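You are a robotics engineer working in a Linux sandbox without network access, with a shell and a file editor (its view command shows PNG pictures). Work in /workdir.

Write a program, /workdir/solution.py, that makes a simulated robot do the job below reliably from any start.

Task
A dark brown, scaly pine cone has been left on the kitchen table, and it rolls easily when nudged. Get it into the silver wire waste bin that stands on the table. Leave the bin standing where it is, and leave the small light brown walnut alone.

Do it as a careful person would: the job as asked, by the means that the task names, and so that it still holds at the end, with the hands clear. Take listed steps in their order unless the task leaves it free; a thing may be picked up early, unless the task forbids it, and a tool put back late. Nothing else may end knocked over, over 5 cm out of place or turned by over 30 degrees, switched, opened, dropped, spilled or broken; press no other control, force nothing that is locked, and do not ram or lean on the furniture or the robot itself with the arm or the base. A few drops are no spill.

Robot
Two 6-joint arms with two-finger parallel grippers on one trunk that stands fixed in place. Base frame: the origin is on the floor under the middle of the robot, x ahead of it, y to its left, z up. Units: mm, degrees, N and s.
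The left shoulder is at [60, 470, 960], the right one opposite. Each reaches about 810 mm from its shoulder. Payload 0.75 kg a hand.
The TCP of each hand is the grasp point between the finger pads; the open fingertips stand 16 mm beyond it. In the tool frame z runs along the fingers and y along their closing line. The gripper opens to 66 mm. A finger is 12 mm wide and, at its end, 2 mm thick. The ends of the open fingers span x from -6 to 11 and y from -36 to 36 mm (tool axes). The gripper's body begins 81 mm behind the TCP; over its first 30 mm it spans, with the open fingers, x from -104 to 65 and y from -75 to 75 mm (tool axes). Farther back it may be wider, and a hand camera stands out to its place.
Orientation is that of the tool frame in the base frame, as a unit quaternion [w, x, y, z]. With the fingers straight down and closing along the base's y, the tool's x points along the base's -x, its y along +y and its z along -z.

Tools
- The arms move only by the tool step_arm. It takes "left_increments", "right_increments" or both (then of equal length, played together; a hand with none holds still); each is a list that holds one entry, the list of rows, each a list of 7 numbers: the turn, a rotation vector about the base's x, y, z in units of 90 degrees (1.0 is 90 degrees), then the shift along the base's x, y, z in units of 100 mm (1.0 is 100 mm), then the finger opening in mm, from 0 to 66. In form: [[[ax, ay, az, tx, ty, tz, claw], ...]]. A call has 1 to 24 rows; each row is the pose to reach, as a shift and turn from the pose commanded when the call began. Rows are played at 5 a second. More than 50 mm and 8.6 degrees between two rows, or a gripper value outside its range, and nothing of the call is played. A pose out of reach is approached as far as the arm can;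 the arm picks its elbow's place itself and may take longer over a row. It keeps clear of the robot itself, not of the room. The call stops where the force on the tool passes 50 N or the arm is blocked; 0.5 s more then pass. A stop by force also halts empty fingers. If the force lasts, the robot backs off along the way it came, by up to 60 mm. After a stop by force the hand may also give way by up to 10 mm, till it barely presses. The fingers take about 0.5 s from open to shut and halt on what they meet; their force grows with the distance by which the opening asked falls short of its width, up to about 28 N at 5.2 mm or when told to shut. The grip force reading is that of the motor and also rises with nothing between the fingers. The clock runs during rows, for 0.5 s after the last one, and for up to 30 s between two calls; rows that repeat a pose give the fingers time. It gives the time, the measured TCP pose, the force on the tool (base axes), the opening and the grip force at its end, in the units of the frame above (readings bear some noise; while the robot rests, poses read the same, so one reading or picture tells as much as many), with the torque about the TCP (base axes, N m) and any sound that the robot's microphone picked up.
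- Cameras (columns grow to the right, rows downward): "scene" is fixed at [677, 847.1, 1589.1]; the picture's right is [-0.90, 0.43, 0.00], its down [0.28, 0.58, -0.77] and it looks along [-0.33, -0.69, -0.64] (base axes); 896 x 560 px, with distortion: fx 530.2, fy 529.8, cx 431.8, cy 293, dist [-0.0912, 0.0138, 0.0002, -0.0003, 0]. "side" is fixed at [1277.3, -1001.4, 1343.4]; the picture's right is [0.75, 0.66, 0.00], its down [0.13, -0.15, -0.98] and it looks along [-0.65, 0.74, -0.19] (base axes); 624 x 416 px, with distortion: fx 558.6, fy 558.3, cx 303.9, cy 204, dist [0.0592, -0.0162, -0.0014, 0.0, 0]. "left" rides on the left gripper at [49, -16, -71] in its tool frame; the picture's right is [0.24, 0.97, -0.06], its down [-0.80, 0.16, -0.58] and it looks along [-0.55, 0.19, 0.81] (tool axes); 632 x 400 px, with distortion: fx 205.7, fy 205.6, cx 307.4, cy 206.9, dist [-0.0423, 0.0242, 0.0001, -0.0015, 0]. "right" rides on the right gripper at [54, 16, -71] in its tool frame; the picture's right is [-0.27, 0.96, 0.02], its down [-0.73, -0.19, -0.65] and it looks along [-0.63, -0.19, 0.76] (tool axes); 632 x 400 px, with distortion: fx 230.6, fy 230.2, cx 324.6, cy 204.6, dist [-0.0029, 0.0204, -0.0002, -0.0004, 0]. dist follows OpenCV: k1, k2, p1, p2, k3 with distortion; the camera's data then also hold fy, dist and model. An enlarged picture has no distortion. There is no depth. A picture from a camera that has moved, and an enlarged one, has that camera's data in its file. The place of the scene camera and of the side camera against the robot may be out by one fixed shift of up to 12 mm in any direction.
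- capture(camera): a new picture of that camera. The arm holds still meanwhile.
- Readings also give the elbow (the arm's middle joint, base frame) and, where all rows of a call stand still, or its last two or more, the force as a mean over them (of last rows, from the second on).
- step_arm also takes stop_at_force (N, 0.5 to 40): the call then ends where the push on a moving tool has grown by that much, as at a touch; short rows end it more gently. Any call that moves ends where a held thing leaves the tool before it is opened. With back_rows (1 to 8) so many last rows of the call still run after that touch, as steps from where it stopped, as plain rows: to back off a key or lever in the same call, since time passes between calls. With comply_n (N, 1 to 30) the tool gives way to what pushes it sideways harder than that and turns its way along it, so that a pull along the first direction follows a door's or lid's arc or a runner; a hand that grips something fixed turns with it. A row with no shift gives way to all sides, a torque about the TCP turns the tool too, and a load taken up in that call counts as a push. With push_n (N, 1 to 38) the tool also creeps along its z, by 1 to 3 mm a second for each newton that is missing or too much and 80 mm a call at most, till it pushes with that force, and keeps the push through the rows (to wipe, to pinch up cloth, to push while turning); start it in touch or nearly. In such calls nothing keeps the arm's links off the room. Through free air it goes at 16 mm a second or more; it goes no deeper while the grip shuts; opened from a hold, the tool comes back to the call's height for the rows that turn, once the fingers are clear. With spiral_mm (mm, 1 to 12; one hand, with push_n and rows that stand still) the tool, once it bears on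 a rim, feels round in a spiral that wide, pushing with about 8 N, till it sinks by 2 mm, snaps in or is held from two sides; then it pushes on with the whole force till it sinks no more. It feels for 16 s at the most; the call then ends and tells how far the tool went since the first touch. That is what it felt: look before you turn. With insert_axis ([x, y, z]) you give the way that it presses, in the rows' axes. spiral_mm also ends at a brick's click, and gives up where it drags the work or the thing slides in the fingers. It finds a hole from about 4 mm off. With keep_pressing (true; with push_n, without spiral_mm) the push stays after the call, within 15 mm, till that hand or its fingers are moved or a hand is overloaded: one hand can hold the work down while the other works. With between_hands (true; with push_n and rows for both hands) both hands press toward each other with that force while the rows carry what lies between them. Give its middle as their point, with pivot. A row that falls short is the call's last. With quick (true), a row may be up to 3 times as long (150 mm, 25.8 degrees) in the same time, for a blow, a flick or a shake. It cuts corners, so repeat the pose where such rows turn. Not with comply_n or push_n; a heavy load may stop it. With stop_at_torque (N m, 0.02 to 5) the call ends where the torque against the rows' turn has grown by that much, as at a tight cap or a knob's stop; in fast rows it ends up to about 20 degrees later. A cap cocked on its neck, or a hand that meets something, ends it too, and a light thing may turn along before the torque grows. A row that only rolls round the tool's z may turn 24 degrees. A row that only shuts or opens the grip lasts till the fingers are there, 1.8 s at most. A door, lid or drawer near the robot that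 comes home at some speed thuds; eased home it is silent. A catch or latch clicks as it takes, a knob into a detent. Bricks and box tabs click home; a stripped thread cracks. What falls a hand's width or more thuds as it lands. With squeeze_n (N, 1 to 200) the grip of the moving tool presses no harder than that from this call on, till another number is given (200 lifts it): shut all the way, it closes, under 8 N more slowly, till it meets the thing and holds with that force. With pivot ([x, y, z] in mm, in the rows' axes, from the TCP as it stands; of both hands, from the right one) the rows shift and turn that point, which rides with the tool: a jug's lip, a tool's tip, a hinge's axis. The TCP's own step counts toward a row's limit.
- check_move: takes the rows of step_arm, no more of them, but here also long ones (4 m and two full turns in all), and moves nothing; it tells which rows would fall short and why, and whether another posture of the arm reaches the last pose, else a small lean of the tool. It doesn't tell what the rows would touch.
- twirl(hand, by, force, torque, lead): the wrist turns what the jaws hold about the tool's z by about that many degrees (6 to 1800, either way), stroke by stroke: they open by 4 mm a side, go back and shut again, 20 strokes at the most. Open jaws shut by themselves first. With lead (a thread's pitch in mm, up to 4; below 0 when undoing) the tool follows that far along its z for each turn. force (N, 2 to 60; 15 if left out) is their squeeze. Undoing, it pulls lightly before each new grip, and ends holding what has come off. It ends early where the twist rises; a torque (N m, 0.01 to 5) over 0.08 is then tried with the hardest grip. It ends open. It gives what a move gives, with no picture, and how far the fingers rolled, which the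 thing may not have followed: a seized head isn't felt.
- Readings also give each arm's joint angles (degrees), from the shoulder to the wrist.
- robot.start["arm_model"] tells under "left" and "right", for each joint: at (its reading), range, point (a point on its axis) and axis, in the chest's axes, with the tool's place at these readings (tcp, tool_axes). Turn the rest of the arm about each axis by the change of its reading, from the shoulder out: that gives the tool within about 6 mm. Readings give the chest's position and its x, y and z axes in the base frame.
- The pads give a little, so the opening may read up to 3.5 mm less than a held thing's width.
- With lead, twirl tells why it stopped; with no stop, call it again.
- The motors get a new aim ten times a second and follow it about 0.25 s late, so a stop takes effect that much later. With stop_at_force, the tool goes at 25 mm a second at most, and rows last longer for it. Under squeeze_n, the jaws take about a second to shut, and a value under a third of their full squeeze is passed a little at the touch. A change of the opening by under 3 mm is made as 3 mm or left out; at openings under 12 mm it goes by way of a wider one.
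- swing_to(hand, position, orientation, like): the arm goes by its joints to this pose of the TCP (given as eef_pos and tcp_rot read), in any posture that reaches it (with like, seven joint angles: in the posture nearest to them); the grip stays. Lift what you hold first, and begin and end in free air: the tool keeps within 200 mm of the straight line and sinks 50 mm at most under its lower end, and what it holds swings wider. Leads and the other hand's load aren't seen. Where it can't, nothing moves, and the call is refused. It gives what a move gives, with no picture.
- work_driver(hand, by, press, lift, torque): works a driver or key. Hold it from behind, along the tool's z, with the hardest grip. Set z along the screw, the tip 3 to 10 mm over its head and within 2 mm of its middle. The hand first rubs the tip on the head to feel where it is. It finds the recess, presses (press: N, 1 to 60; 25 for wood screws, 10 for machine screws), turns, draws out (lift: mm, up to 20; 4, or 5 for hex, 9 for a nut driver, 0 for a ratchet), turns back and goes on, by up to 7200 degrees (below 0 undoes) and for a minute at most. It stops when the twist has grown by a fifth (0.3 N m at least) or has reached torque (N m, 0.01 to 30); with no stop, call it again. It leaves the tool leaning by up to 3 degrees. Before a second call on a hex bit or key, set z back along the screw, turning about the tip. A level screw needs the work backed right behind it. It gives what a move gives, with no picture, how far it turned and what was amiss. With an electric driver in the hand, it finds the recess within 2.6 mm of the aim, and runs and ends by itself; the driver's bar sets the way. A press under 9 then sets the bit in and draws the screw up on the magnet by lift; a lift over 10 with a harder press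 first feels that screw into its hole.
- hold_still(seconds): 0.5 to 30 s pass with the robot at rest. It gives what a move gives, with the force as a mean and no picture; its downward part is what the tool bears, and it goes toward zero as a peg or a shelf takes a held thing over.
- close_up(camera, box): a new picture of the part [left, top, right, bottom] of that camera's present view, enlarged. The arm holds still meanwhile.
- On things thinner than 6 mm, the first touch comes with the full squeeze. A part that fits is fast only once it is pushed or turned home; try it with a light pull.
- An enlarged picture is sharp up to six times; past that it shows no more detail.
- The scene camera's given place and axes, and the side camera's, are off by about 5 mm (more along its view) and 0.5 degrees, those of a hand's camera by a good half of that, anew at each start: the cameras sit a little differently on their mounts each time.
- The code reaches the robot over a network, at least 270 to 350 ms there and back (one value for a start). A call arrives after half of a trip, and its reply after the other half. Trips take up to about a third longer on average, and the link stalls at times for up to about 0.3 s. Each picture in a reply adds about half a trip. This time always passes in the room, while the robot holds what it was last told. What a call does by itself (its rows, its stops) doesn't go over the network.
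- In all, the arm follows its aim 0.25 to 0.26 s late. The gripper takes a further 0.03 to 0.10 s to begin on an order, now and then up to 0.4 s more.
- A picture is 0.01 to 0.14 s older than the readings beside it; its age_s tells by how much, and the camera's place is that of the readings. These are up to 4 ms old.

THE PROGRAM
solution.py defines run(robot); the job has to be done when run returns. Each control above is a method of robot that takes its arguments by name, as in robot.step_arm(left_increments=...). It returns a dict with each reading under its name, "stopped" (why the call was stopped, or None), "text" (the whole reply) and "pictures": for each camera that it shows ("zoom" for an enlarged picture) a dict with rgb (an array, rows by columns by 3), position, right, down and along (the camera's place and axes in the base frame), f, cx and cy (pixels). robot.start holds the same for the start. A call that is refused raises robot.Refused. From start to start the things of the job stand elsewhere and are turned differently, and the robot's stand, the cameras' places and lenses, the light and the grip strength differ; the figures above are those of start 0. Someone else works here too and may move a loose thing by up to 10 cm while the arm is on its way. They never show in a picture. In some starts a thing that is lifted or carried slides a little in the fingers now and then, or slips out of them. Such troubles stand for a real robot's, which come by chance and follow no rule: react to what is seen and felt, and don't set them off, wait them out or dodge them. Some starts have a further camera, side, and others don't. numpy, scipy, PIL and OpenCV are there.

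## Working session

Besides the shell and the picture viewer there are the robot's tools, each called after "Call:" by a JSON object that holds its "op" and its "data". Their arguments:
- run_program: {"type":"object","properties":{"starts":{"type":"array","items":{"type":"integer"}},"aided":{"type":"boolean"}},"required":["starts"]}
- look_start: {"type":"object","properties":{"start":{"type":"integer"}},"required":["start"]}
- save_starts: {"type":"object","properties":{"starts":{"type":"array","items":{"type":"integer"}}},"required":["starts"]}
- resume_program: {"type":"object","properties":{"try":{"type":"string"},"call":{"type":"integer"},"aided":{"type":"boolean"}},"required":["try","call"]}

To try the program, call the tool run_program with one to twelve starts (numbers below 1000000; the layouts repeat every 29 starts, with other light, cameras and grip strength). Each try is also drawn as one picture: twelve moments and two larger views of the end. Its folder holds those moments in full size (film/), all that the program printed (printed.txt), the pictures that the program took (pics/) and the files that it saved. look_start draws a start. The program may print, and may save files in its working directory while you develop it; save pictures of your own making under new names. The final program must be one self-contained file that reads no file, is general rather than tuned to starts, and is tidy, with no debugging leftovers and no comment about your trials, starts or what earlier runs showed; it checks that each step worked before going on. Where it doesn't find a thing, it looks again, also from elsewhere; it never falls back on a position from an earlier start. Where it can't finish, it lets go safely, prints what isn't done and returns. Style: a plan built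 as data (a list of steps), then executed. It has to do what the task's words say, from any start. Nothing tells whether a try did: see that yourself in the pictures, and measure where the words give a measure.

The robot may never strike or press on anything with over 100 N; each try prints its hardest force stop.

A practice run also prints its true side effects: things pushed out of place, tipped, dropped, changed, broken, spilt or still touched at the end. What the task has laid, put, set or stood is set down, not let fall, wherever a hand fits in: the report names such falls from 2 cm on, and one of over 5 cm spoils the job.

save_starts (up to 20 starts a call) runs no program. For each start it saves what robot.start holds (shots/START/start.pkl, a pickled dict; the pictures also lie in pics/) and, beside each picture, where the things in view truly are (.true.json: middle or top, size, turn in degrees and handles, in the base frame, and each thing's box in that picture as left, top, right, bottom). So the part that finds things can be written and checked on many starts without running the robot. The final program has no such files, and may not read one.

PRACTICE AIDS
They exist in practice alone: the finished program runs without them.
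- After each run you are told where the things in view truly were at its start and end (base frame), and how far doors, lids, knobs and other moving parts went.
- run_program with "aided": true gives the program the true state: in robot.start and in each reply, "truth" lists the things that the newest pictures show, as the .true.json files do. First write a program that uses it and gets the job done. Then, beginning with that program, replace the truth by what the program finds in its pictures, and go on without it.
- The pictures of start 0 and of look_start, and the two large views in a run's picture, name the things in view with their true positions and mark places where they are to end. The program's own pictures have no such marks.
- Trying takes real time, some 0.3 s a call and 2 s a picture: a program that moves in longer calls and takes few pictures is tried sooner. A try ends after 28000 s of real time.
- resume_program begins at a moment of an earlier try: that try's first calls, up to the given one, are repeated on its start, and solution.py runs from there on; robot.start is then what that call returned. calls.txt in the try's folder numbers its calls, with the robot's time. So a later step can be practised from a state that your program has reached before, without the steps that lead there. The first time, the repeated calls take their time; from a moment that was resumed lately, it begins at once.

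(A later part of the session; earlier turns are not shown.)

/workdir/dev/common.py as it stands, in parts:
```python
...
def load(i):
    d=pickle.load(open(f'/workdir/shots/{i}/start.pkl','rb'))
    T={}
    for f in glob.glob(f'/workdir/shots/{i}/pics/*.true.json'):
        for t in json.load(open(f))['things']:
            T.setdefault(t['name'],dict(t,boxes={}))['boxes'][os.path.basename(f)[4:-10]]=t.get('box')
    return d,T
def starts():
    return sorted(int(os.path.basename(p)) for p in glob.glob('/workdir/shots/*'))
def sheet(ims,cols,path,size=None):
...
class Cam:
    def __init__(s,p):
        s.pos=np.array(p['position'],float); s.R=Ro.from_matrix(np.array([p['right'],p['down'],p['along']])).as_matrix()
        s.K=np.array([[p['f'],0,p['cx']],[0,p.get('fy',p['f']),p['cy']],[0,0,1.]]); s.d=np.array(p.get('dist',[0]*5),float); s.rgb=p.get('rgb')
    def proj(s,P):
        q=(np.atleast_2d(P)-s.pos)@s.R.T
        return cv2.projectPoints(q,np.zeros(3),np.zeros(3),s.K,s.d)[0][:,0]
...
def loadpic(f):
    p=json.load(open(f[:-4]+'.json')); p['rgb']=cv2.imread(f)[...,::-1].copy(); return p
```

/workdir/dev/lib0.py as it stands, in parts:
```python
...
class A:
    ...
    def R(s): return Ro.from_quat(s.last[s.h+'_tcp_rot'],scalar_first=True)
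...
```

View /workdir/dev/v.png

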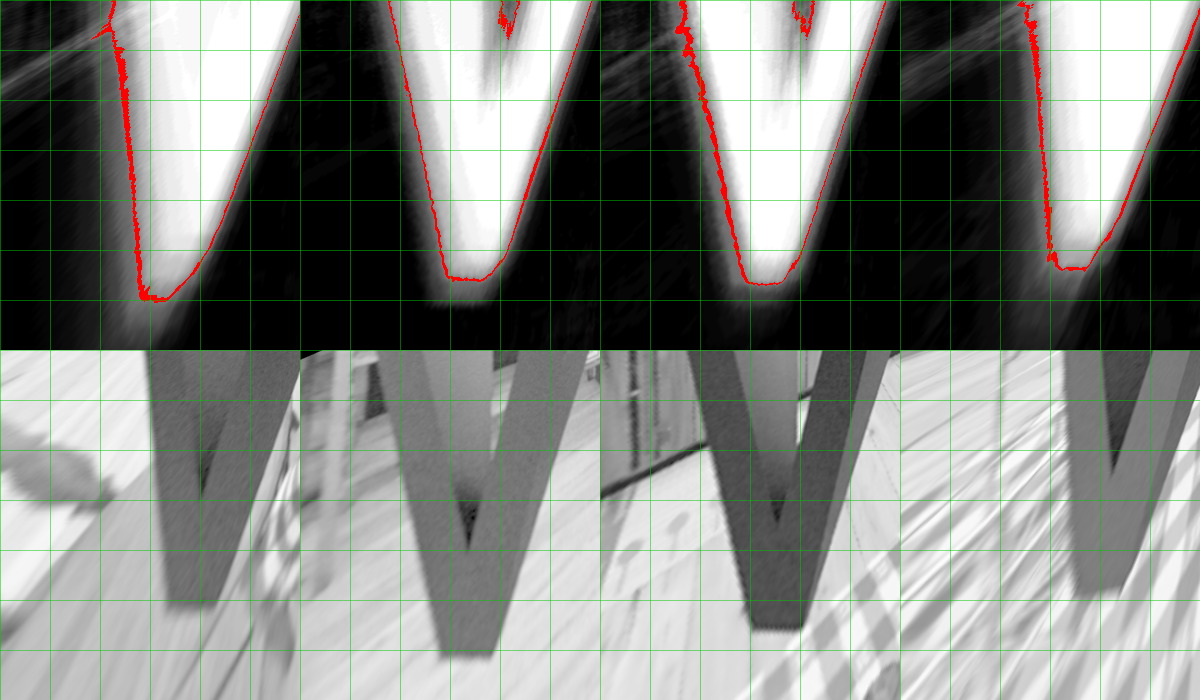

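```bash
cd /workdir/dev; cat > fingerfit.py <<'E'
from common import *
from scipy.optimize import minimize, least_squares
from scipy.ndimage import map_coordinates
def model(m):
    xa,xb,y0,z0,ax,ay,t,bx,by=m
    P=[];D=[]
    for s in (-1,1):
        S=np.array([1,s,1])
        for a,b,n in (((xa+ax,y0+ay,z0-30),(xa,y0,z0),12),((xa,y0,z0),(xb,y0,z0),6),((xb,y0+t,z0),(xb+bx,y0+t+by,z0-30),12)):
            a=np.array(a)*S;b=np.array(b)*S
            for k in np.linspace(0,1,n+2)[1:-1]: P.append(a+(b-a)*k);D.append((b-a)/np.linalg.norm(b-a)*s)
    return np.array(P),np.array(D)
m=np.array([-2,8,33.5,16,-8.5,1.9,1.5,8,9.])
cams=[]
for i in starts():
    d,T=load(i)
    for h in ('left','right'):
        c=Cam(d['pictures'][h]);M=Ro.from_quat(d[h+'_tcp_rot'],scalar_first=True).as_matrix()
        c.pos=M.T@(c.pos-d[h+'_eef_pos']);c.R=c.R@M;c.g=c.rgb.max(2).astype(np.float32);c.h=h;cams.append(c)
def nrm(c,P,D):
    uv=c.proj(P);t=c.proj(P+D*.1)-uv;t/=np.linalg.norm(t,axis=1)[:,None];return uv,np.c_[t[:,1],-t[:,0]]
samp=lambda g,uv:map_coordinates(g,[uv[...,1],uv[...,0]],order=1,mode='nearest')
P,D=model(m)
grid=np.stack(np.meshgrid(*[np.arange(-8,8.1,1)]*3),-1).reshape(-1,3)
for c in cams:
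    uv,n=nrm(c,P,D);L=np.log(c.g+30)
    U=c.proj((P[None]-grid[:,None]).reshape(-1,3)).reshape(len(grid),-1,2)
    sc=(samp(L,U+2.5*n)-samp(L,U-2.5*n)).mean(1);c.o=np.r_[grid[sc.argmax()],0,0,0];c.sc=sc.max()
def mv(c,P,o): return Ro.from_rotvec(o[3:],degrees=True).apply(P-o[:3]-c.pos)+c.pos
for it in range(4):
    P,D=model(m)
    for c in cams:
        uv,n=nrm(c,mv(c,P,c.o),D);k=np.arange(-5,5.01,.1)
        U=uv[:,None]+k[None,:,None]*n[:,None];g=np.sqrt(cv2.GaussianBlur(c.g,(0,0),.5))
        e=samp(g,U+n[:,None]*1)-samp(g,U-n[:,None]*1);c.e=uv+k[e.argmax(1)][:,None]*n;c.n=n
    def res(c,P,o): return np.r_[((c.proj(mv(c,P,o))-c.e)*c.n).sum(1)/.4,o[:3]/2.5,o[3:]/.3]
    def f(x):
        P,_=model(x[:9]);return np.concatenate([res(c,P,x[9+6*j:15+6*j]) for j,c in enumerate(cams)])
    import scipy.sparse as sp
    S=sp.hstack([np.ones((66*len(cams),9)),sp.block_diag([np.ones((66,6))]*len(cams))])
    r=least_squares(f,np.r_[m,np.ravel([c.o for c in cams])],jac_sparsity=S,loss='soft_l1',f_scale=2,max_nfev=25,x_scale='jac');m=r.x[:9]
    for j,c in enumerate(cams):c.o=r.x[9+6*j:15+6*j]
    print(m,np.median(abs(r.fun))*.4)
for h in ('left','right'):
    O=np.array([c.o for c in cams if c.h==h]);print(O.mean(0),O.std(0),abs(O).max(0))
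print(min(c.sc for c in cams))
E
time python3 fingerfit.py
python3 - <<'E'
from common import *
c=Cam(loadpic('/workdir/runs/003_start18/pics/002_zoom.png'))
B=np.array([461,273,745.])
im=cv2.resize(c.rgb[10:410,150:510],None,fx=2.2,fy=2.2,interpolation=cv2.INTER_CUBIC)
c2=Cam(loadpic('/workdir/runs/004_start5/pics/001_zoom.png'))
sheet([im,cv2.resize(c2.rgb[:,200:700],None,fx=1.5,fy=1.5)],2,'v.png')
E
```

```text
[  3.58  12.4   30.29   8.69 -10.17   2.64   1.77   6.66  11.59] 0.1798304578814873
[  4.58  13.24  29.71   7.14 -10.52   2.8    1.68   6.23  12.52] 0.178281988276888
[  4.58  13.23  29.7    7.13 -10.57   2.83   1.72   6.18  12.64] 0.1791379167769548
[  4.57  13.24  29.7    7.13 -10.54   2.82   1.69   6.19  12.63] 0.18963800523198127
[-0.28  0.72 -0.41  0.06 -0.    0.08] [2.27 1.59 2.3  0.16 0.18 0.2 ] [4.91 3.75 5.39 0.43 0.48 0.52]
[ 0.31 -1.85  0.33  0.02 -0.   -0.03] [2.24 1.34 3.09 0.18 0.2  0.2 ] [4.95 3.96 7.18 0.38 0.47 0.54]
0.9212907
real	0m13.740s
user	0m18.232s
sys	0m2.232s
```

View /workdir/dev/v.png

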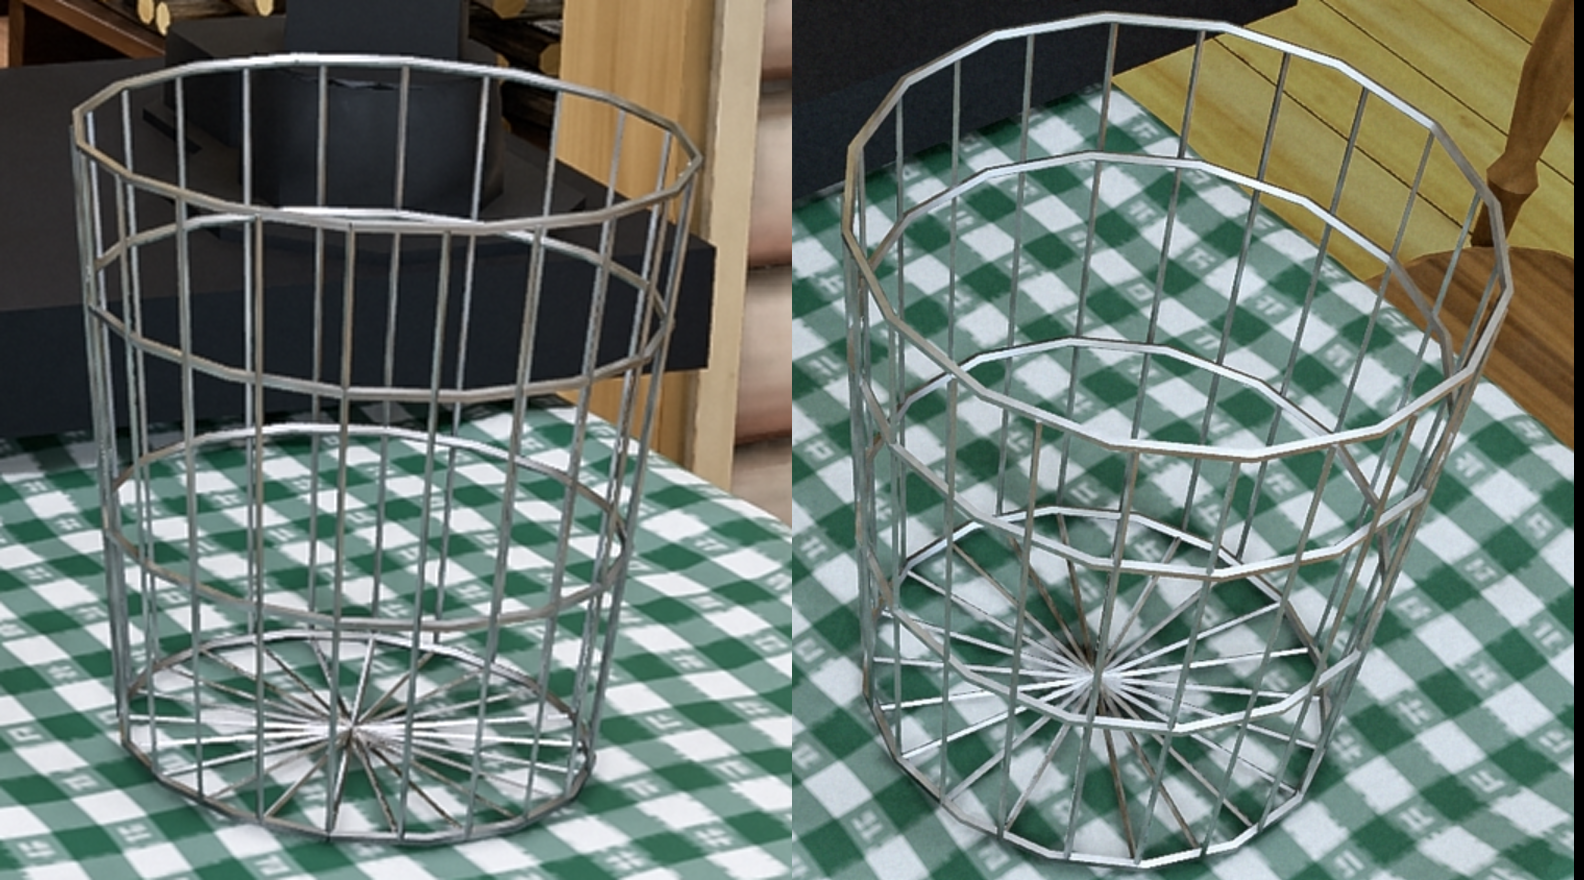

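```bash
cd /workdir/dev; sed -i 's/xa,xb,y0,z0,ax,ay,t,bx,by=m/xa,xb,y0,z0,ax,ay,t,bx,by=m;z0=16/' fingerfit.py; python3 fingerfit.py | tail -4
cat > binfit0.py <<'E'
from common import *
from scipy.optimize import minimize
from scipy.ndimage import map_coordinates
def samp(g,uv): return cv2.remap(g,uv.astype(np.float32).reshape(1,-1,2),None,1)[0]
def score(c,P,D,w):
    uv=c.proj(P);t=c.proj(P+D*.01)-uv;t/=np.linalg.norm(t,axis=1)[:,None];n=np.c_[t[:,1],-t[:,0]]*w
    a=samp(c.g,uv);return np.sqrt(np.maximum(0,((a-samp(c.g,uv+n))*(a-samp(c.g,uv-n))).sum(1))).mean()
def ring(x,y,z,r,N,ph,k=6):
    a=ph+np.arange(N+1)*2*np.pi/N;V=np.c_[x+r*np.cos(a),y+r*np.sin(a),z+0*a];D=np.diff(V,axis=0)
    return (V[:-1,None]+D[:,None]*((np.arange(k)+.5)/k)[None,:,None]).reshape(-1,3),np.repeat(D,k,0)
def up(x,y,z0,z1,r0,r1,N,ph):
    a=ph+np.arange(N)*2*np.pi/N;A=np.c_[x+r0*np.cos(a),y+r0*np.sin(a),z0+0*a];D=np.c_[x+r1*np.cos(a),y+r1*np.sin(a),z1+0*a]-A
    return (A[:,None]+D[:,None]*np.linspace(.05,.95,20)[None,:,None]).reshape(-1,3),np.repeat(D,20,0)
for f,B,Dm,yaw in (('003_start18/pics/002',(461,273,745),238,-31),('004_start5/pics/001',(497,222,749),264,87),('004_start10/pics/001',(591,-186,752),260,-49)):
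    c=Cam(loadpic(f'/workdir/runs/{f}_zoom.png'));px=c.K[0,0]/np.linalg.norm(c.pos-B);w=4*px
    def S(p,N,ph): return sum(score(c,*ring(p[0],p[1],B[2]+p[2+i],p[6+i],N,ph,6 if N<50 else 1),w) for i in range(4))
    c.g=cv2.GaussianBlur(c.rgb.astype(np.float32),(0,0),px*1.3)
    mk=lambda x,y,D:np.r_[x,y,np.array([.01,.38,.765,1.053])*D,np.array([.395,.43,.465,.49])*D]
    p=max((mk(B[0]+dx,B[1]+dy,Dm*s) for dx in range(-36,37,3) for dy in range(-21,22,3) for s in (.98,1,1.02)),key=lambda p:S(p,60,0))
    p=minimize(lambda p:-S(p,120,0),p,method='Powell',bounds=[(v-5,v+5) for v in p]).x
    c.g=cv2.GaussianBlur(c.rgb.astype(np.float32),(0,0),px*.7)
    N,ph=max(((N,ph) for N in (12,14,16,18) for ph in np.arange(0,2*np.pi/N,.02)),key=lambda a:S(p*np.r_[[1]*6,[1.015]*4],*a))
    p=p*np.r_[[1]*6,[1.015]*4]
    q=np.r_[p,ph*30];q=minimize(lambda q:-S(q,N,q[10]/30),q,method='Nelder-Mead',options=dict(initial_simplex=np.vstack([q,q+np.eye(11)]))).x
    best=max(((M,a,r0,r1) for M in (20,22,24) for a in np.arange(0,2*np.pi/M,.01) for r0 in q[6]*np.array([.98,.99,1,1.01]) for r1 in q[9]*np.array([.98,.99,1,1.01])),key=lambda a:score(c,*up(q[0],q[1],B[2]+q[2],B[2]+q[5],a[2],a[3],a[0],a[1]),w*.7))
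    print(q[:2]-B[:2],'z',((q[2:6]-q[2])/q[9]).round(3).tolist(),'r',(q[6:10]/q[9]).round(3).tolist(),'R/D %.3f'%(q[9]/Dm),N,(np.degrees(q[10]/30)-yaw)%(360/N),best[0],(np.degrees(best[1])-yaw)%(360/best[0]),best[2]/q[6],best[3]/q[9])
E
python3 binfit0.py
```

```text
[ -0.59   9.05  32.96  16.   -10.42   2.76   1.78   6.22  12.55] 0.1916840951578821
[-0.37 -0.53 -0.16  0.03 -0.03  0.07] [2.42 1.79 2.54 0.15 0.19 0.18] [5.76 4.49 6.26 0.35 0.43 0.45]
[ 0.32 -0.62  0.58  0.05  0.03 -0.02] [2.4  1.44 3.5  0.17 0.2  0.21] [4.88 3.36 8.02 0.38 0.79 0.58]
0.9212907
[-8.54  3.07] z [0.0, 0.743, 1.529, 2.082] r [0.761, 0.866, 0.947, 1.0] R/D 0.501 16 19.98853661432885 22 16.355237021756107 1.01 1.01
[  2.72 -18.39] z [0.0, 0.746, 1.543, 2.104] r [0.804, 0.864, 0.941, 1.0] R/D 0.487 16 21.991080671554016 22 0.547759769490046 1.0 1.0
[ 13.06 -11.22] z [0.0, 0.773, 1.542, 2.112] r [0.793, 0.874, 0.937, 1.0] R/D 0.496 16 21.44230920364612 22 0.48204870422173585 1.0 1.0
```

```bash
cd /workdir/dev; python3 - <<'E'
from common import *
ims=[]
for i in starts():
    d,T=load(i)
    b=T['pine cone']['boxes']['scene'];im=d['pictures']['scene']['rgb']
    if b is None: print(i,'nobox');continue
    r=max(b[2]-b[0],b[3]-b[1]);ims.append(cv2.getRectSubPix(im,(2*r,2*r),((b[0]+b[2])/2,(b[1]+b[3])/2)))
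sheet(ims,14,'a.png',(128,128))
ims=[];i2=[]
fs=['003_start18/pics/009_left.png','003_start18/pics/014_left.png','003_start18/pics/015_zoom.png','003_start18/pics/030_zoom.png']+[sorted(glob.glob(f'/workdir/runs/{r}/pics/*right.png'))[24][14:] for r in ('004_start5','004_start10')]
for f in fs:
    im=cv2.imread('/workdir/runs/'+f)[...,::-1].astype(np.float32);im=cv2.GaussianBlur(im,(0,0),.8)
    gr=(im[...,1]>1.12*im[...,0]+3);cl=cv2.morphologyEx(gr.astype(np.uint8),cv2.MORPH_CLOSE,np.ones((31,31)))>0
    v=im[cl].min(1);w=np.median(im[cl][v>np.percentile(v,85)],0);print(w)
    n=im/w;red=(n[...,0]-n[...,1])/(n[...,0]+n[...,1]+.03)
    H,W=red.shape;s=np.s_[:H*3//4,W//2-H*3//8:W//2+H*3//8] if '030' not in f else np.s_[H//2:,W//2-H//4:W//2+H//4]
    ims.append(cv2.applyColorMap(np.clip(128+red*400,0,255).astype(np.uint8),cv2.COLORMAP_JET)[s][...,::-1])
sheet(ims,6,'b.png',(298,298))
a=cv2.imread('a.png');b=cv2.imread('b.png');cv2.imwrite('v.png',np.vstack([a[:,:1788],b]))
E
```

```text
[220.09 221.24 227.49]
[201.01 206.74 211.24]
[157.13 171.22 171.84]
[217.05 219.53 223.15]
[252.26 254.02 245.74]
[205.56 213.42 224.63]
```

View /workdir/dev/v.png

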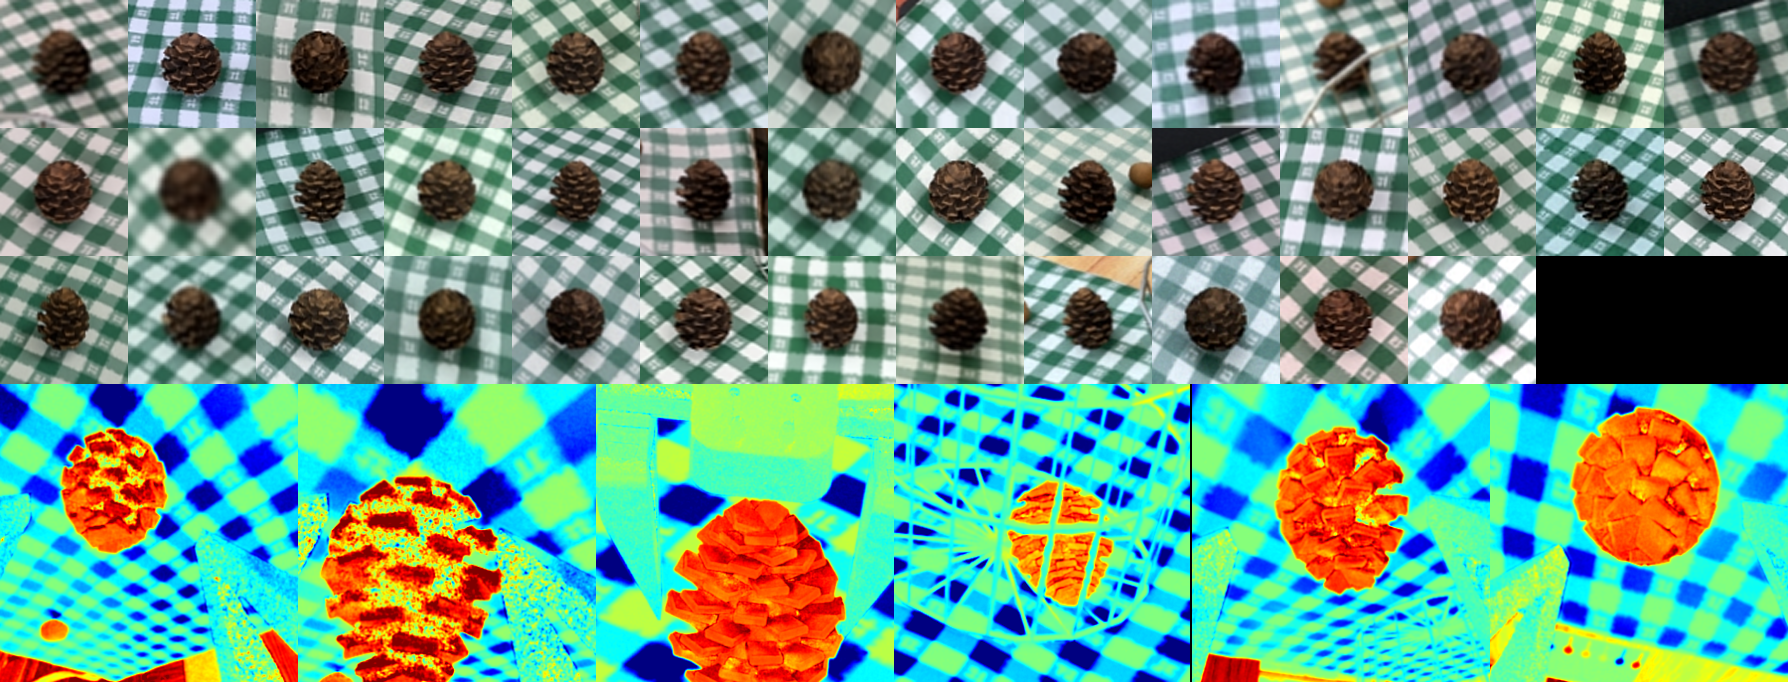

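```bash
cd /workdir/dev; cat > p1.py <<'E'
"""Get the pine cone into the wire waste bin, leaving the bin and the walnut where they are.

Units are millimetres and degrees; places are in the robot's base frame unless told otherwise.
"""
from dataclasses import dataclass, field, replace
from functools import cached_property
from itertools import product
from typing import Callable, NamedTuple

import cv2
import numpy as np
from scipy.ndimage import map_coordinates
from scipy.optimize import least_squares, minimize
from scipy.spatial.transform import Rotation

UP = np.array([0.0, 0.0, 1.0])
USUAL_TABLE_HEIGHT = 750.0      # only where the search begins: the real height is measured
WORK_AREA = ((150.0, 1000.0), (-1200.0, 1200.0))


def unit(vectors):
    return vectors / (np.linalg.norm(vectors, axis=-1, keepdims=True) + 1e-12)


def circle(count, phase=0.0):
    angles = phase + np.arange(count) * 2 * np.pi / count
    return np.c_[np.cos(angles), np.sin(angles)]


def grid(*axes):
    return np.stack(np.meshgrid(*axes, indexing="ij"), -1).reshape(-1, len(axes)).astype(float)


def places(height, step, near=None, within=0.0):
    """Points on a level plane: over the whole work area, or round one place."""
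    spans = WORK_AREA if near is None else [(v - within, v + within) for v in near[:2]]
    return grid(*[np.arange(low, high + 1, step) for low, high in spans], [height])


def climb(score, start, steps):
    """The parameters near `start` at which `score` is highest, and that score."""
    simplex = np.vstack([np.zeros(len(start)), np.eye(len(start))])
    best = minimize(lambda x: -score(start + x * steps), simplex[0], method="Nelder-Mead",
                    options=dict(initial_simplex=simplex, xatol=0.03, fatol=1e-3))
    return start + best.x * steps, -best.fun


# ------------------------------------------------------------------------------------ pictures

def sample(image, pixels):
    """Interpolated values of a one-channel image; zero outside it."""
    return map_coordinates(image, [pixels[..., 1], pixels[..., 0]], order=1, output=np.float32)


class View:
    """A picture with its camera, and the colour classes that the cloth's white defines."""

    def __init__(self, picture):
        self.rgb = np.asarray(picture["rgb"], np.float32)
        self.size = np.array(self.rgb.shape[1::-1])
        self.position = np.array(picture["position"], float)
        self.axes = Rotation.from_matrix([picture[k] for k in ("right", "down", "along")]).as_matrix()
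        self.focal = np.array([picture["f"], picture.get("fy", picture["f"])], float)
        self.middle = np.array([picture["cx"], picture["cy"]], float)
        self.dist = np.array(picture.get("dist", np.zeros(5)), float)

    def project(self, points):
        seen = (np.asarray(points) - self.position) @ self.axes.T
        depth = np.maximum(seen[..., 2], 1.0)
        x, y = seen[..., 0] / depth, seen[..., 1] / depth
        k1, k2, p1, p2, k3 = self.dist
        r2 = np.minimum(x * x + y * y, np.sum((0.6 * self.size / self.focal) ** 2))
        radial = 1 + r2 * (k1 + r2 * (k2 + r2 * k3)) + np.clip(2 * (p1 * y + p2 * x), -0.1, 0.1)
        return np.stack([x * radial + p2 * r2, y * radial + p1 * r2], -1) * self.focal + self.middle

    def rays(self, pixels):
        bent = (np.reshape(pixels, (-1, 1, 2)) - self.middle) / self.focal
        flat = cv2.undistortPoints(bent, np.eye(3), self.dist)[:, 0]
        return unit(np.c_[flat, np.ones(len(flat))] @ self.axes)

    def normals(self, points, directions):
        """Unit vectors in the picture, across the lines through `points` along `directions`."""
        along = unit(self.project(points + 0.1 * unit(directions)) - self.project(points))
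        return np.stack([along[..., 1], -along[..., 0]], -1)

    def shows(self, pixels, margin=0):
        return np.all((pixels >= margin) & (pixels <= self.size - 1 - margin), -1)

    def pixels_per_mm(self, point):
        return self.focal[0] / max((point - self.position) @ self.axes[2], 50.0)

    def around(self, points, offsets):
        """Pixels of `offsets` (mm, across the line of sight) round each of `points`."""
        sight = unit(points - self.position)
        right = unit(np.cross(self.axes[1], sight))
        frame = np.stack([right, np.cross(sight, right)], -2)
        return self.project(points[..., None, :] + offsets @ frame)

    @cached_property
    def colours(self):
        """The picture as a share of the white squares' colour."""
        smooth = cv2.GaussianBlur(self.rgb, (0, 0), 0.8)
        square = 25 * self.focal[0] * max(-self.axes[2, 2], 0.4) / max(self.position[2] - USUAL_TABLE_HEIGHT, 80)
        small = smooth[::3, ::3]
        white = np.full(3, 210, np.float32)
        for _ in range(2):
            red, green, blue = np.moveaxis(small / white, -1, 0)
            greens = ((green > 1.25 * red + 0.03) & (green > 0.9 * blue) & (blue > 0.8 * red)).astype(np.float32)
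            density = cv2.GaussianBlur(greens, (0, 0), square / 3)
            cloth = small[density >= 0.6 * density.max()]
            light = cloth.min(1)
            white = np.maximum(np.median(cloth[light >= np.percentile(light, 86)], 0), 30)
        return smooth / white

    @cached_property
    def redness(self):
        red, green = self.colours[..., 0], self.colours[..., 1]
        return (red - green) / (red + green + 0.03)

    @cached_property
    def green(self):
        return (self.redness < -0.04) & (self.colours[..., 1] - self.colours[..., 0] > 0.035)

    @cached_property
    def brown(self):
        return self.redness > 0.07

    @cached_property
    def dark_brown(self):
        return self.brown & (self.colours[..., 0] < 0.62)


# ----------------------------------------------------------------------------- cone and walnut

USUAL_CONE_RADIUS = 32.0
# The cone's outline as (distance from its axis, height over its widest ring), in radii.
CONE_PROFILE = np.array([(0.42, -1.0), (0.72, -0.76), (0.93, -0.38), (1.0, 0.0),
                         (0.93, 0.38), (0.75, 0.76), (0.48, 1.12), (0.14, 1.42)])
DISC = np.vstack([circle(4) * 0.3, circle(9) * 0.65, circle(14) * 0.95])


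@dataclass
class Cone:
    centre: np.ndarray                  # the middle of its widest ring
    axis: np.ndarray = field(default_factory=UP.copy)
    radius: float = USUAL_CONE_RADIUS
    slimness: float = 1.0

    @property
    def upright(self):
        return self.axis[2] > 0.7

    def extent(self, directions):
        """How far the cone stands out from its centre along each unit direction."""
        along = np.asarray(directions) @ self.axis
        parts = np.stack([np.sqrt(np.maximum(1 - along ** 2, 0)), along * self.slimness], -1)
        return self.radius * (parts @ CONE_PROFILE.T).max(-1)


def spot_blob(view, points, colour, inner, outer):
    """The one of `points` that best looks like a disc of `colour` on the cloth, and how well."""
    points = points[view.shows(view.project(points))]
    points = points[sample(cv2.dilate(colour.astype(np.uint8), np.ones((7, 7))), view.project(points)) > 0]
    if not len(points):
        return None, 0.0
    ring = view.around(points, np.vstack([circle(20) * outer, circle(20, 0.15) * (outer + 8)]))
    filled = sample(colour, view.around(points, DISC * inner)).mean(1)
    on_cloth = np.minimum(sample(view.green, ring).mean(1) / 0.3, 1)
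    scores = on_cloth * (filled - 0.8 * sample(colour, ring).mean(1))
    best = points[scores.argmax()]
    equals = (scores >= scores.max() - 0.04) & (np.linalg.norm(points - best, axis=1) < outer)
    return points[equals].mean(0), scores.max()


def spot_cone(view, table, near=None, within=0.0, least=0.6):
    """Roughly where a picture shows the cone on the table, or None."""
    points = places(table + USUAL_CONE_RADIUS, 6, near, within)
    place, score = spot_blob(view, points, view.dark_brown, 28, 50)
    return place if score >= least else None


def spot_walnut(view, table, cone):
    """Where a picture shows the walnut, or None."""
    points = places(table + 16, 5, cone, 450)
    beside_cone = np.linalg.norm(np.cross(points - view.position, unit(cone - view.position)), axis=1) > 45
    place, score = spot_blob(view, points[beside_cone], view.brown, 13, 27)
    return place if score >= 0.6 else None


def trace_cone(view, place):
    """Normals of the planes through the camera that touch the cone's outline in front of the cloth."""
    window = np.zeros(view.brown.shape, np.uint8)
    cv2.fillPoly(window, [np.round(view.around(place, circle(24) * 54)).astype(np.int32)], 1)
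    scale = view.pixels_per_mm(place)
    mask = cv2.morphologyEx(window & view.dark_brown, cv2.MORPH_OPEN, np.ones((3, 3)))
    reach = 2 * int(3 * scale) + 1
    joined = cv2.morphologyEx(mask, cv2.MORPH_CLOSE, cv2.getStructuringElement(cv2.MORPH_ELLIPSE, (reach, reach)))
    contours = cv2.findContours(joined, cv2.RETR_EXTERNAL, cv2.CHAIN_APPROX_NONE)[0]
    if not contours:
        return np.empty((0, 3))
    contour = max(contours, key=cv2.contourArea)[:, 0]
    outward = circle(48)
    tips = contour[(contour @ outward.T).argmax(0)].astype(float)

    def beyond(distances):
        return tips[:, None] + outward[:, None] * distances[:, None]

    outside = beyond(np.arange(4.0, 8.0))
    light = view.rgb[..., 1]
    shifts = np.arange(-1.0, 3.6, 0.25)
    rise = sample(light, beyond(shifts + 1)) - sample(light, beyond(shifts - 1))
    clear = view.shows(outside).all(1) & (sample(view.dark_brown, outside).mean(1) < 0.3)
    tips += outward * np.where(rise.max(1) > 12, shifts[rise.argmax(1)], 0.0)[:, None]
    tangent = outward @ [[0, 1], [-1, 0]]
    return unit(np.cross(view.rays(tips + tangent), view.rays(tips - tangent)))[clear]


def fit_cone(view, normals, place, axis):
    """The cone of the usual radius, leaning about like `axis`, that fits an outline; and the misfit."""
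    def build(x):
        return Cone(x[:3], unit(axis + x[3:6]), slimness=x[6])

    def gaps(x):
        cone = build(x)
        return normals @ (cone.centre - view.position) + cone.extent(normals)

    give = np.array([0.06, 0.06, 0.06] if axis[2] > 0.7 else [1.0, 1.0, 0.15])
    fit = least_squares(lambda x: np.r_[gaps(x), x[3:6] / give, (x[6] - 1) / 0.08],
                        np.r_[place, 0, 0, 0, 1], loss="soft_l1", f_scale=1.5, x_scale=[20] * 3 + [1] * 4)
    return build(fit.x), np.sqrt(2 * fit.cost / len(normals))


# ------------------------------------------------------------------------------------- fingers

# Edges round the tip of an open finger as its hand's camera sees them (tool frame, y mirrored).
FINGER_EDGES = np.array([[(-11.0, 35.7, -14.0), (-0.6, 33.0, 16.0)],
                         [(-0.6, 33.0, 16.0), (9.1, 33.0, 16.0)],
                         [(9.1, 34.7, 16.0), (15.3, 47.3, -14.0)]])


def camera_error(view, tcp, rotation):
    """How far a hand's camera sits from its stated place (tool frame), judged by the open fingers."""
    shares = np.linspace(0.08, 0.92, 10)[:, None]
    edges = [edge * [1, side, 1] for side in (-1, 1) for edge in FINGER_EDGES[:, ::side]]
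    points = tcp + rotation.apply(np.vstack([a + shares * (b - a) for a, b in edges]))
    across = view.normals(points, rotation.apply(np.repeat([b - a for a, b in edges], len(shares), 0)))
    light = np.sqrt(cv2.GaussianBlur(view.rgb.max(2), (0, 0), 0.5))

    def contrast(shift, gap):
        pixels = view.project(points - rotation.apply(shift)[..., None, :])
        return (sample(light, pixels + gap * across) - sample(light, pixels - gap * across)).mean(-1)

    shifts = grid(*[np.arange(-9, 10)] * 3)
    shift, score = climb(lambda s: contrast(s, 1.0), shifts[contrast(shifts, 2.5).argmax()], 0.7)
    return shift if score > 1.0 else None


# ----------------------------------------------------------------------------------------- bin

# The bin's wire rings as (radius, height), in rim radii, and the counts of its sides and uprights.
BIN_RINGS = np.array([(0.795, 0.02), (0.868, 0.775), (0.942, 1.56), (1.0, 2.125)])
BIN_SIDES, BIN_UPRIGHTS = 16, 22


@dataclass
class Bin:
    foot: np.ndarray                    # the middle of its floor, on the table
    radius: float                       # of its rim

    @property
    def top(self):
        return self.foot[2] + BIN_RINGS[-1, 1] * self.radius

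    def radius_at(self, height):
        return self.radius * np.interp((height - self.foot[2]) / self.radius, BIN_RINGS[:, 1], BIN_RINGS[:, 0])

    def holds(self, points):
        off_axis = np.linalg.norm(points[..., :2] - self.foot[:2], axis=-1)
        return (off_axis < self.radius_at(points[..., 2])) & (points[..., 2] < self.top)

    def wall_distance(self, points):
        off_axis = np.linalg.norm(points[..., :2] - self.foot[:2], axis=-1)
        over = np.maximum(points[..., 2] - self.top, 0)
        return np.hypot(off_axis - 0.99 * self.radius_at(points[..., 2]), over) - 3.5


def bin_wires(turn=None):
    """Points and directions along the wires of a bin of radius 1; only its rings if the turn is unknown."""
    def corners(ring, count):
        return np.c_[ring[0] * circle(count, turn or 0.0), np.full(count, ring[1])]

    def along(starts, ends, count):
        shares = (np.arange(count)[:, None, None] + 0.5) / count
        return (starts + shares * (ends - starts)).reshape(-1, 3), np.tile(ends - starts, (count, 1))

    if turn is None:
        rings = [corners(ring * [0.99, 1], 36) for ring in BIN_RINGS]
        wires = [along(ring, np.roll(ring, 1, 0), 1) for ring in rings]
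    else:
        rings = [corners(ring, BIN_SIDES) for ring in BIN_RINGS]
        wires = [along(ring, np.roll(ring, 1, 0), 5) for ring in rings]
        wires.append(along(corners(BIN_RINGS[0], BIN_UPRIGHTS), corners(BIN_RINGS[-1], BIN_UPRIGHTS), 10))
    return [np.vstack(part) for part in zip(*wires)]


class WireMap:
    """How much each pixel looks like a thin line, for each direction of the line."""
    DIRECTIONS = 12

    def __init__(self, view, scale, slack):
        self.view = view
        image = cv2.GaussianBlur(np.log(view.rgb + 25), (0, 0), max(0.5, 0.8 * scale))
        half = max(1.8, 4 * scale)
        maps = []
        for normal in circle(2 * self.DIRECTIONS)[:self.DIRECTIONS]:
            tangent = half * np.array([-normal[1], normal[0]])
            line = sum(self.shifted(image, k * tangent) for k in (-1, -0.5, 0, 0.5, 1)) / 5
            sides = (line - self.shifted(line, half * normal)) * (line - self.shifted(line, -half * normal))
            maps.append(np.tanh(np.sqrt(np.maximum(sides.mean(2), 0)) / 0.12))
        maps = np.array(maps)
        self.maps = np.array([cv2.GaussianBlur(m, (0, 0), max(0.5, slack * scale)) for m in maps - maps.mean(0)])

    @staticmethod
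    def shifted(image, by):
        return cv2.warpAffine(image, np.c_[np.eye(2), by], image.shape[1::-1], borderMode=cv2.BORDER_REPLICATE)

    def support(self, bins, wires):
        """Mean line strength along the wires of bins given as rows (x, y, z, radius)."""
        points = bins[..., None, :3] + bins[..., None, 3:4] * wires[0]
        pixels, normals = self.view.project(points), self.view.normals(points, wires[1])
        angle = np.arctan2(normals[..., 1], normals[..., 0])
        layer = np.round(angle / np.pi * self.DIRECTIONS) % self.DIRECTIONS
        shown = self.view.shows(pixels)
        pixels[..., 1] += layer * self.view.size[1]
        values = sample(self.maps.reshape(-1, self.view.size[0]), pixels) * shown
        return values.sum(-1) / np.maximum(shown.sum(-1), 0.75 * shown.shape[-1])


def spot_bin(view, table, near=None, within=0.0):
    """The wire bin that a picture supports best, and how strongly."""
    feet = places(table, 8, near, within)
    feet = feet[view.shows(view.project(feet + 130 * UP))]
    if near is None:
        floor = np.c_[DISC * 130, np.zeros(len(DISC))]
        feet = feet[sample(view.green, view.project(feet[:, None] + floor)).mean(1) > 0.12]
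    if not len(feet):
        return None, 0.0
    scale = view.pixels_per_mm(np.median(feet, 0) + 130 * UP)
    coarse, fine, rings = WireMap(view, scale, 3.0), WireMap(view, scale, 0.8), bin_wires()
    bins = np.vstack([np.c_[feet, np.full(len(feet), radius)] for radius in np.arange(108, 146, 4)])
    scores = np.concatenate([coarse.support(part, rings) for part in np.array_split(bins, len(bins) // 2000 + 1)])

    def score(x, turned):
        return fine.support(np.r_[x[:2], table, x[2]], bin_wires(x[3]) if turned else rings)

    fits = []
    for rough in bins[np.argsort(-scores)[:8]]:
        x, _ = climb(lambda x: score(x, False), rough[[0, 1, 3]], np.array([3, 3, 1.5]))
        turn = max(np.arange(0, np.pi, 0.02), key=lambda t: score(np.r_[x, t], True))
        fits.append(climb(lambda x: score(x, True), np.r_[x, turn], np.array([1, 1, 0.5, 0.01])))
    x, best = max(fits, key=lambda fit: fit[1])
    return Bin(np.r_[x[:2], table], x[2]), best


E
cat > t_scene.py <<'E'
import sys,time
from common import *
from p1 import *
cam=sys.argv[1]
sel=[int(a) for a in sys.argv[2:]] or starts()
for i in sel:
    d,T=load(i)
    if cam not in d['pictures']: continue
    v=View(d['pictures'][cam]);t=time.time()
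    c=T['pine cone'];b=T['wire waste basket'];z=c['foot_top_z'][0]
    P=places(782,6);p,s=spot_blob(v,P,v.dark_brown,28,50)
    _,s2=spot_blob(v,P[np.linalg.norm(P-c['centre'],axis=1)>90],v.dark_brown,28,50)
    w=spot_walnut(v,750,p) if p is not None else None
    B,sb=spot_bin(v,z)
    print(i,'cone',(p-c['centre'])[:2].round(),'%.2f %.2f'%(s,s2),'bin',(B.foot-b['centre'])[:2].round(),'%.3f %.2f'%(B.radius/b['size'][0],sb),'w',w if w is None else (w-p)[:2].round(),'%.1fs'%(time.time()-t))
E
python3 t_scene.py scene
```

```text
0 cone [ -3. -17.] 0.88 0.45 bin [  4. -10.] 0.495 0.24 w [128.  -5.] 6.0s
1 cone [3. 0.] 1.00 0.27 bin [13.  3.] 0.493 0.21 w [ -54. -228.] 5.6s
2 cone [5. 7.] 0.76 0.58 bin [-2.  4.] 0.494 0.28 w [-250.   80.] 4.9s
3 cone [  2. -22.] 0.95 0.41 bin [ -2. -24.] 0.489 0.21 w None 5.6s
4 cone [10. -5.] 0.96 0.55 bin [ 8. -6.] 0.489 0.24 w None 3.8s
5 cone [  4. -18.] 0.81 0.56 bin [  3. -20.] 0.488 0.18 w [ 110. -240.] 5.1s
6 cone [6. 9.] 0.92 0.65 bin [ 7. 11.] 0.492 0.18 w [-135.    0.] 6.4s
7 cone [-9.  1.] 0.92 0.46 bin [-6. -4.] 0.488 0.20 w [-133.  234.] 4.9s
8 cone [-8.  1.] 0.99 0.48 bin [-4. -1.] 0.500 0.26 w [ 28. 145.] 5.6s
9 cone [-1.  4.] 0.73 0.56 bin [-2.  4.] 0.494 0.22 w [  15. -200.] 5.9s
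10 cone [20. -9.] 0.77 0.58 bin [ 14. -11.] 0.496 0.21 w [-122.  -95.] 6.6s
11 cone [0. 0.] 0.99 0.28 bin [4. 5.] 0.491 0.17 w [138. 135.] 6.0s
12 cone [ -3. -13.] 1.00 0.42 bin [  7. -11.] 0.494 0.27 w [  2. 213.] 5.1s
13 cone [-11.  14.] 0.98 0.61 bin [-6. 11.] 0.495 0.17 w [ 182. -155.] 5.4s
14 cone [ 4. -0.] 0.67 0.26 bin [-3. 12.] 0.495 0.21 w None 4.2s
15 cone [ -8. -11.] 0.78 0.60 bin [-4. -7.] 0.498 0.11 w [  70. -182.] 6.6s
16 cone [-19.   3.] 0.87 0.44 bin [-7.  1.] 0.495 0.19 w [ 105. -115.] 5.1s
17 cone [-6. -1.] 0.18 0.13 bin [-3. -2.] 0.492 0.19 w None 2.4s
18 cone [ 7. -8.] 0.97 0.28 bin [ 4. -8.] 0.492 0.20 w None 5.1s
19 cone [ 0. -1.] 0.80 0.51 bin [-2.  2.] 0.492 0.21 w [ 85. -85.] 5.5s
20 cone [5. 9.] 0.87 0.44 bin [5. 9.] 0.497 0.16 w [ -85. -135.] 6.1s
21 cone [  3. -13.] 1.00 0.70 bin [  0. -12.] 0.490 0.22 w [-130.  125.] 6.2s
22 cone [-283. -412.] 0.20 0.20 bin [-4.  2.] 0.483 0.14 w None 2.4s
23 cone [10.  0.] 0.91 0.16 bin [4. 3.] 0.495 0.22 w [148. -95.] 4.7s
24 cone [17. -1.] 0.92 0.53 bin [11. -5.] 0.492 0.25 w [ -27. -158.] 6.5s
25 cone [ 1. -1.] 1.00 0.66 bin [  5. -10.] 0.489 0.23 w [-178.   76.] 5.1s
26 cone [  0. -14.] 0.86 0.77 bin [ 3. -9.] 0.497 0.21 w [120. -25.] 6.7s
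27 cone [ 0. 19.] 0.98 0.37 bin [ 5. 10.] 0.494 0.22 w None 5.9s
28 cone [ 4. 10.] 0.87 0.34 bin [2. 2.] 0.495 0.22 w [220.  55.] 5.6s
29 cone [ -6. -11.] 0.88 0.50 bin [-3. -9.] 0.495 0.18 w [128.  -5.] 6.5s
30 cone [-5. 11.] 1.00 0.32 bin [-4. 11.] 0.497 0.24 w None 6.3s
31 cone [ 1. -6.] 0.74 0.57 bin [-1. -7.] 0.492 0.27 w [-252.   77.] 5.5s
32 cone [ 2. -7.] 0.93 0.57 bin [ 0. -8.] 0.491 0.19 w None 5.7s
33 cone [4. 7.] 1.00 0.67 bin [-0.  7.] 0.492 0.21 w [  75. -140.] 6.0s
34 cone [3. 0.] 0.86 0.45 bin [0. 1.] 0.495 0.23 w [ 112. -240.] 5.8s
35 cone [ 0. 12.] 0.97 0.44 bin [2. 4.] 0.493 0.25 w None 4.4s
36 cone [  0. -20.] 0.91 0.45 bin [ 9. -6.] 0.497 0.19 w [  21. -110.] 5.5s
37 cone [10.  1.] 0.98 0.48 bin [14. -0.] 0.496 0.24 w [ 28. 145.] 6.2s
38 cone [13. -2.] 0.82 0.35 bin [12. -3.] 0.492 0.19 w [-135. -250.] 5.1s
39 cone [20.  6.] 1.00 0.33 bin [16.  5.] 0.496 0.22 w [-118.  -90.] 5.8s
```

```bash
cd /workdir/dev; cat > t_mask.py <<'E'
import sys
from common import *
from p1 import *
ims=[]
for i in map(int,sys.argv[2:]):
    d,T=load(i);v=View(d['pictures'][sys.argv[1]]);c=T['pine cone']
    im=np.clip(v.colours*160,0,255).astype(np.uint8);im[v.green]=(0,130,0);im[v.dark_brown]=(255,0,0)
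    P=places(782,6);p,s2=spot_blob(v,P[np.linalg.norm(P-c['centre'],axis=1)>90],v.dark_brown,28,50)
    cv2.circle(im,tuple(v.project(p).astype(int).tolist()),25,(0,255,255),2);ims.append(im)
sheet(ims,3,'v.png',(560,360))
E
python3 t_mask.py scene 17 14 26 21 9 33
```

```text
(no output)
```

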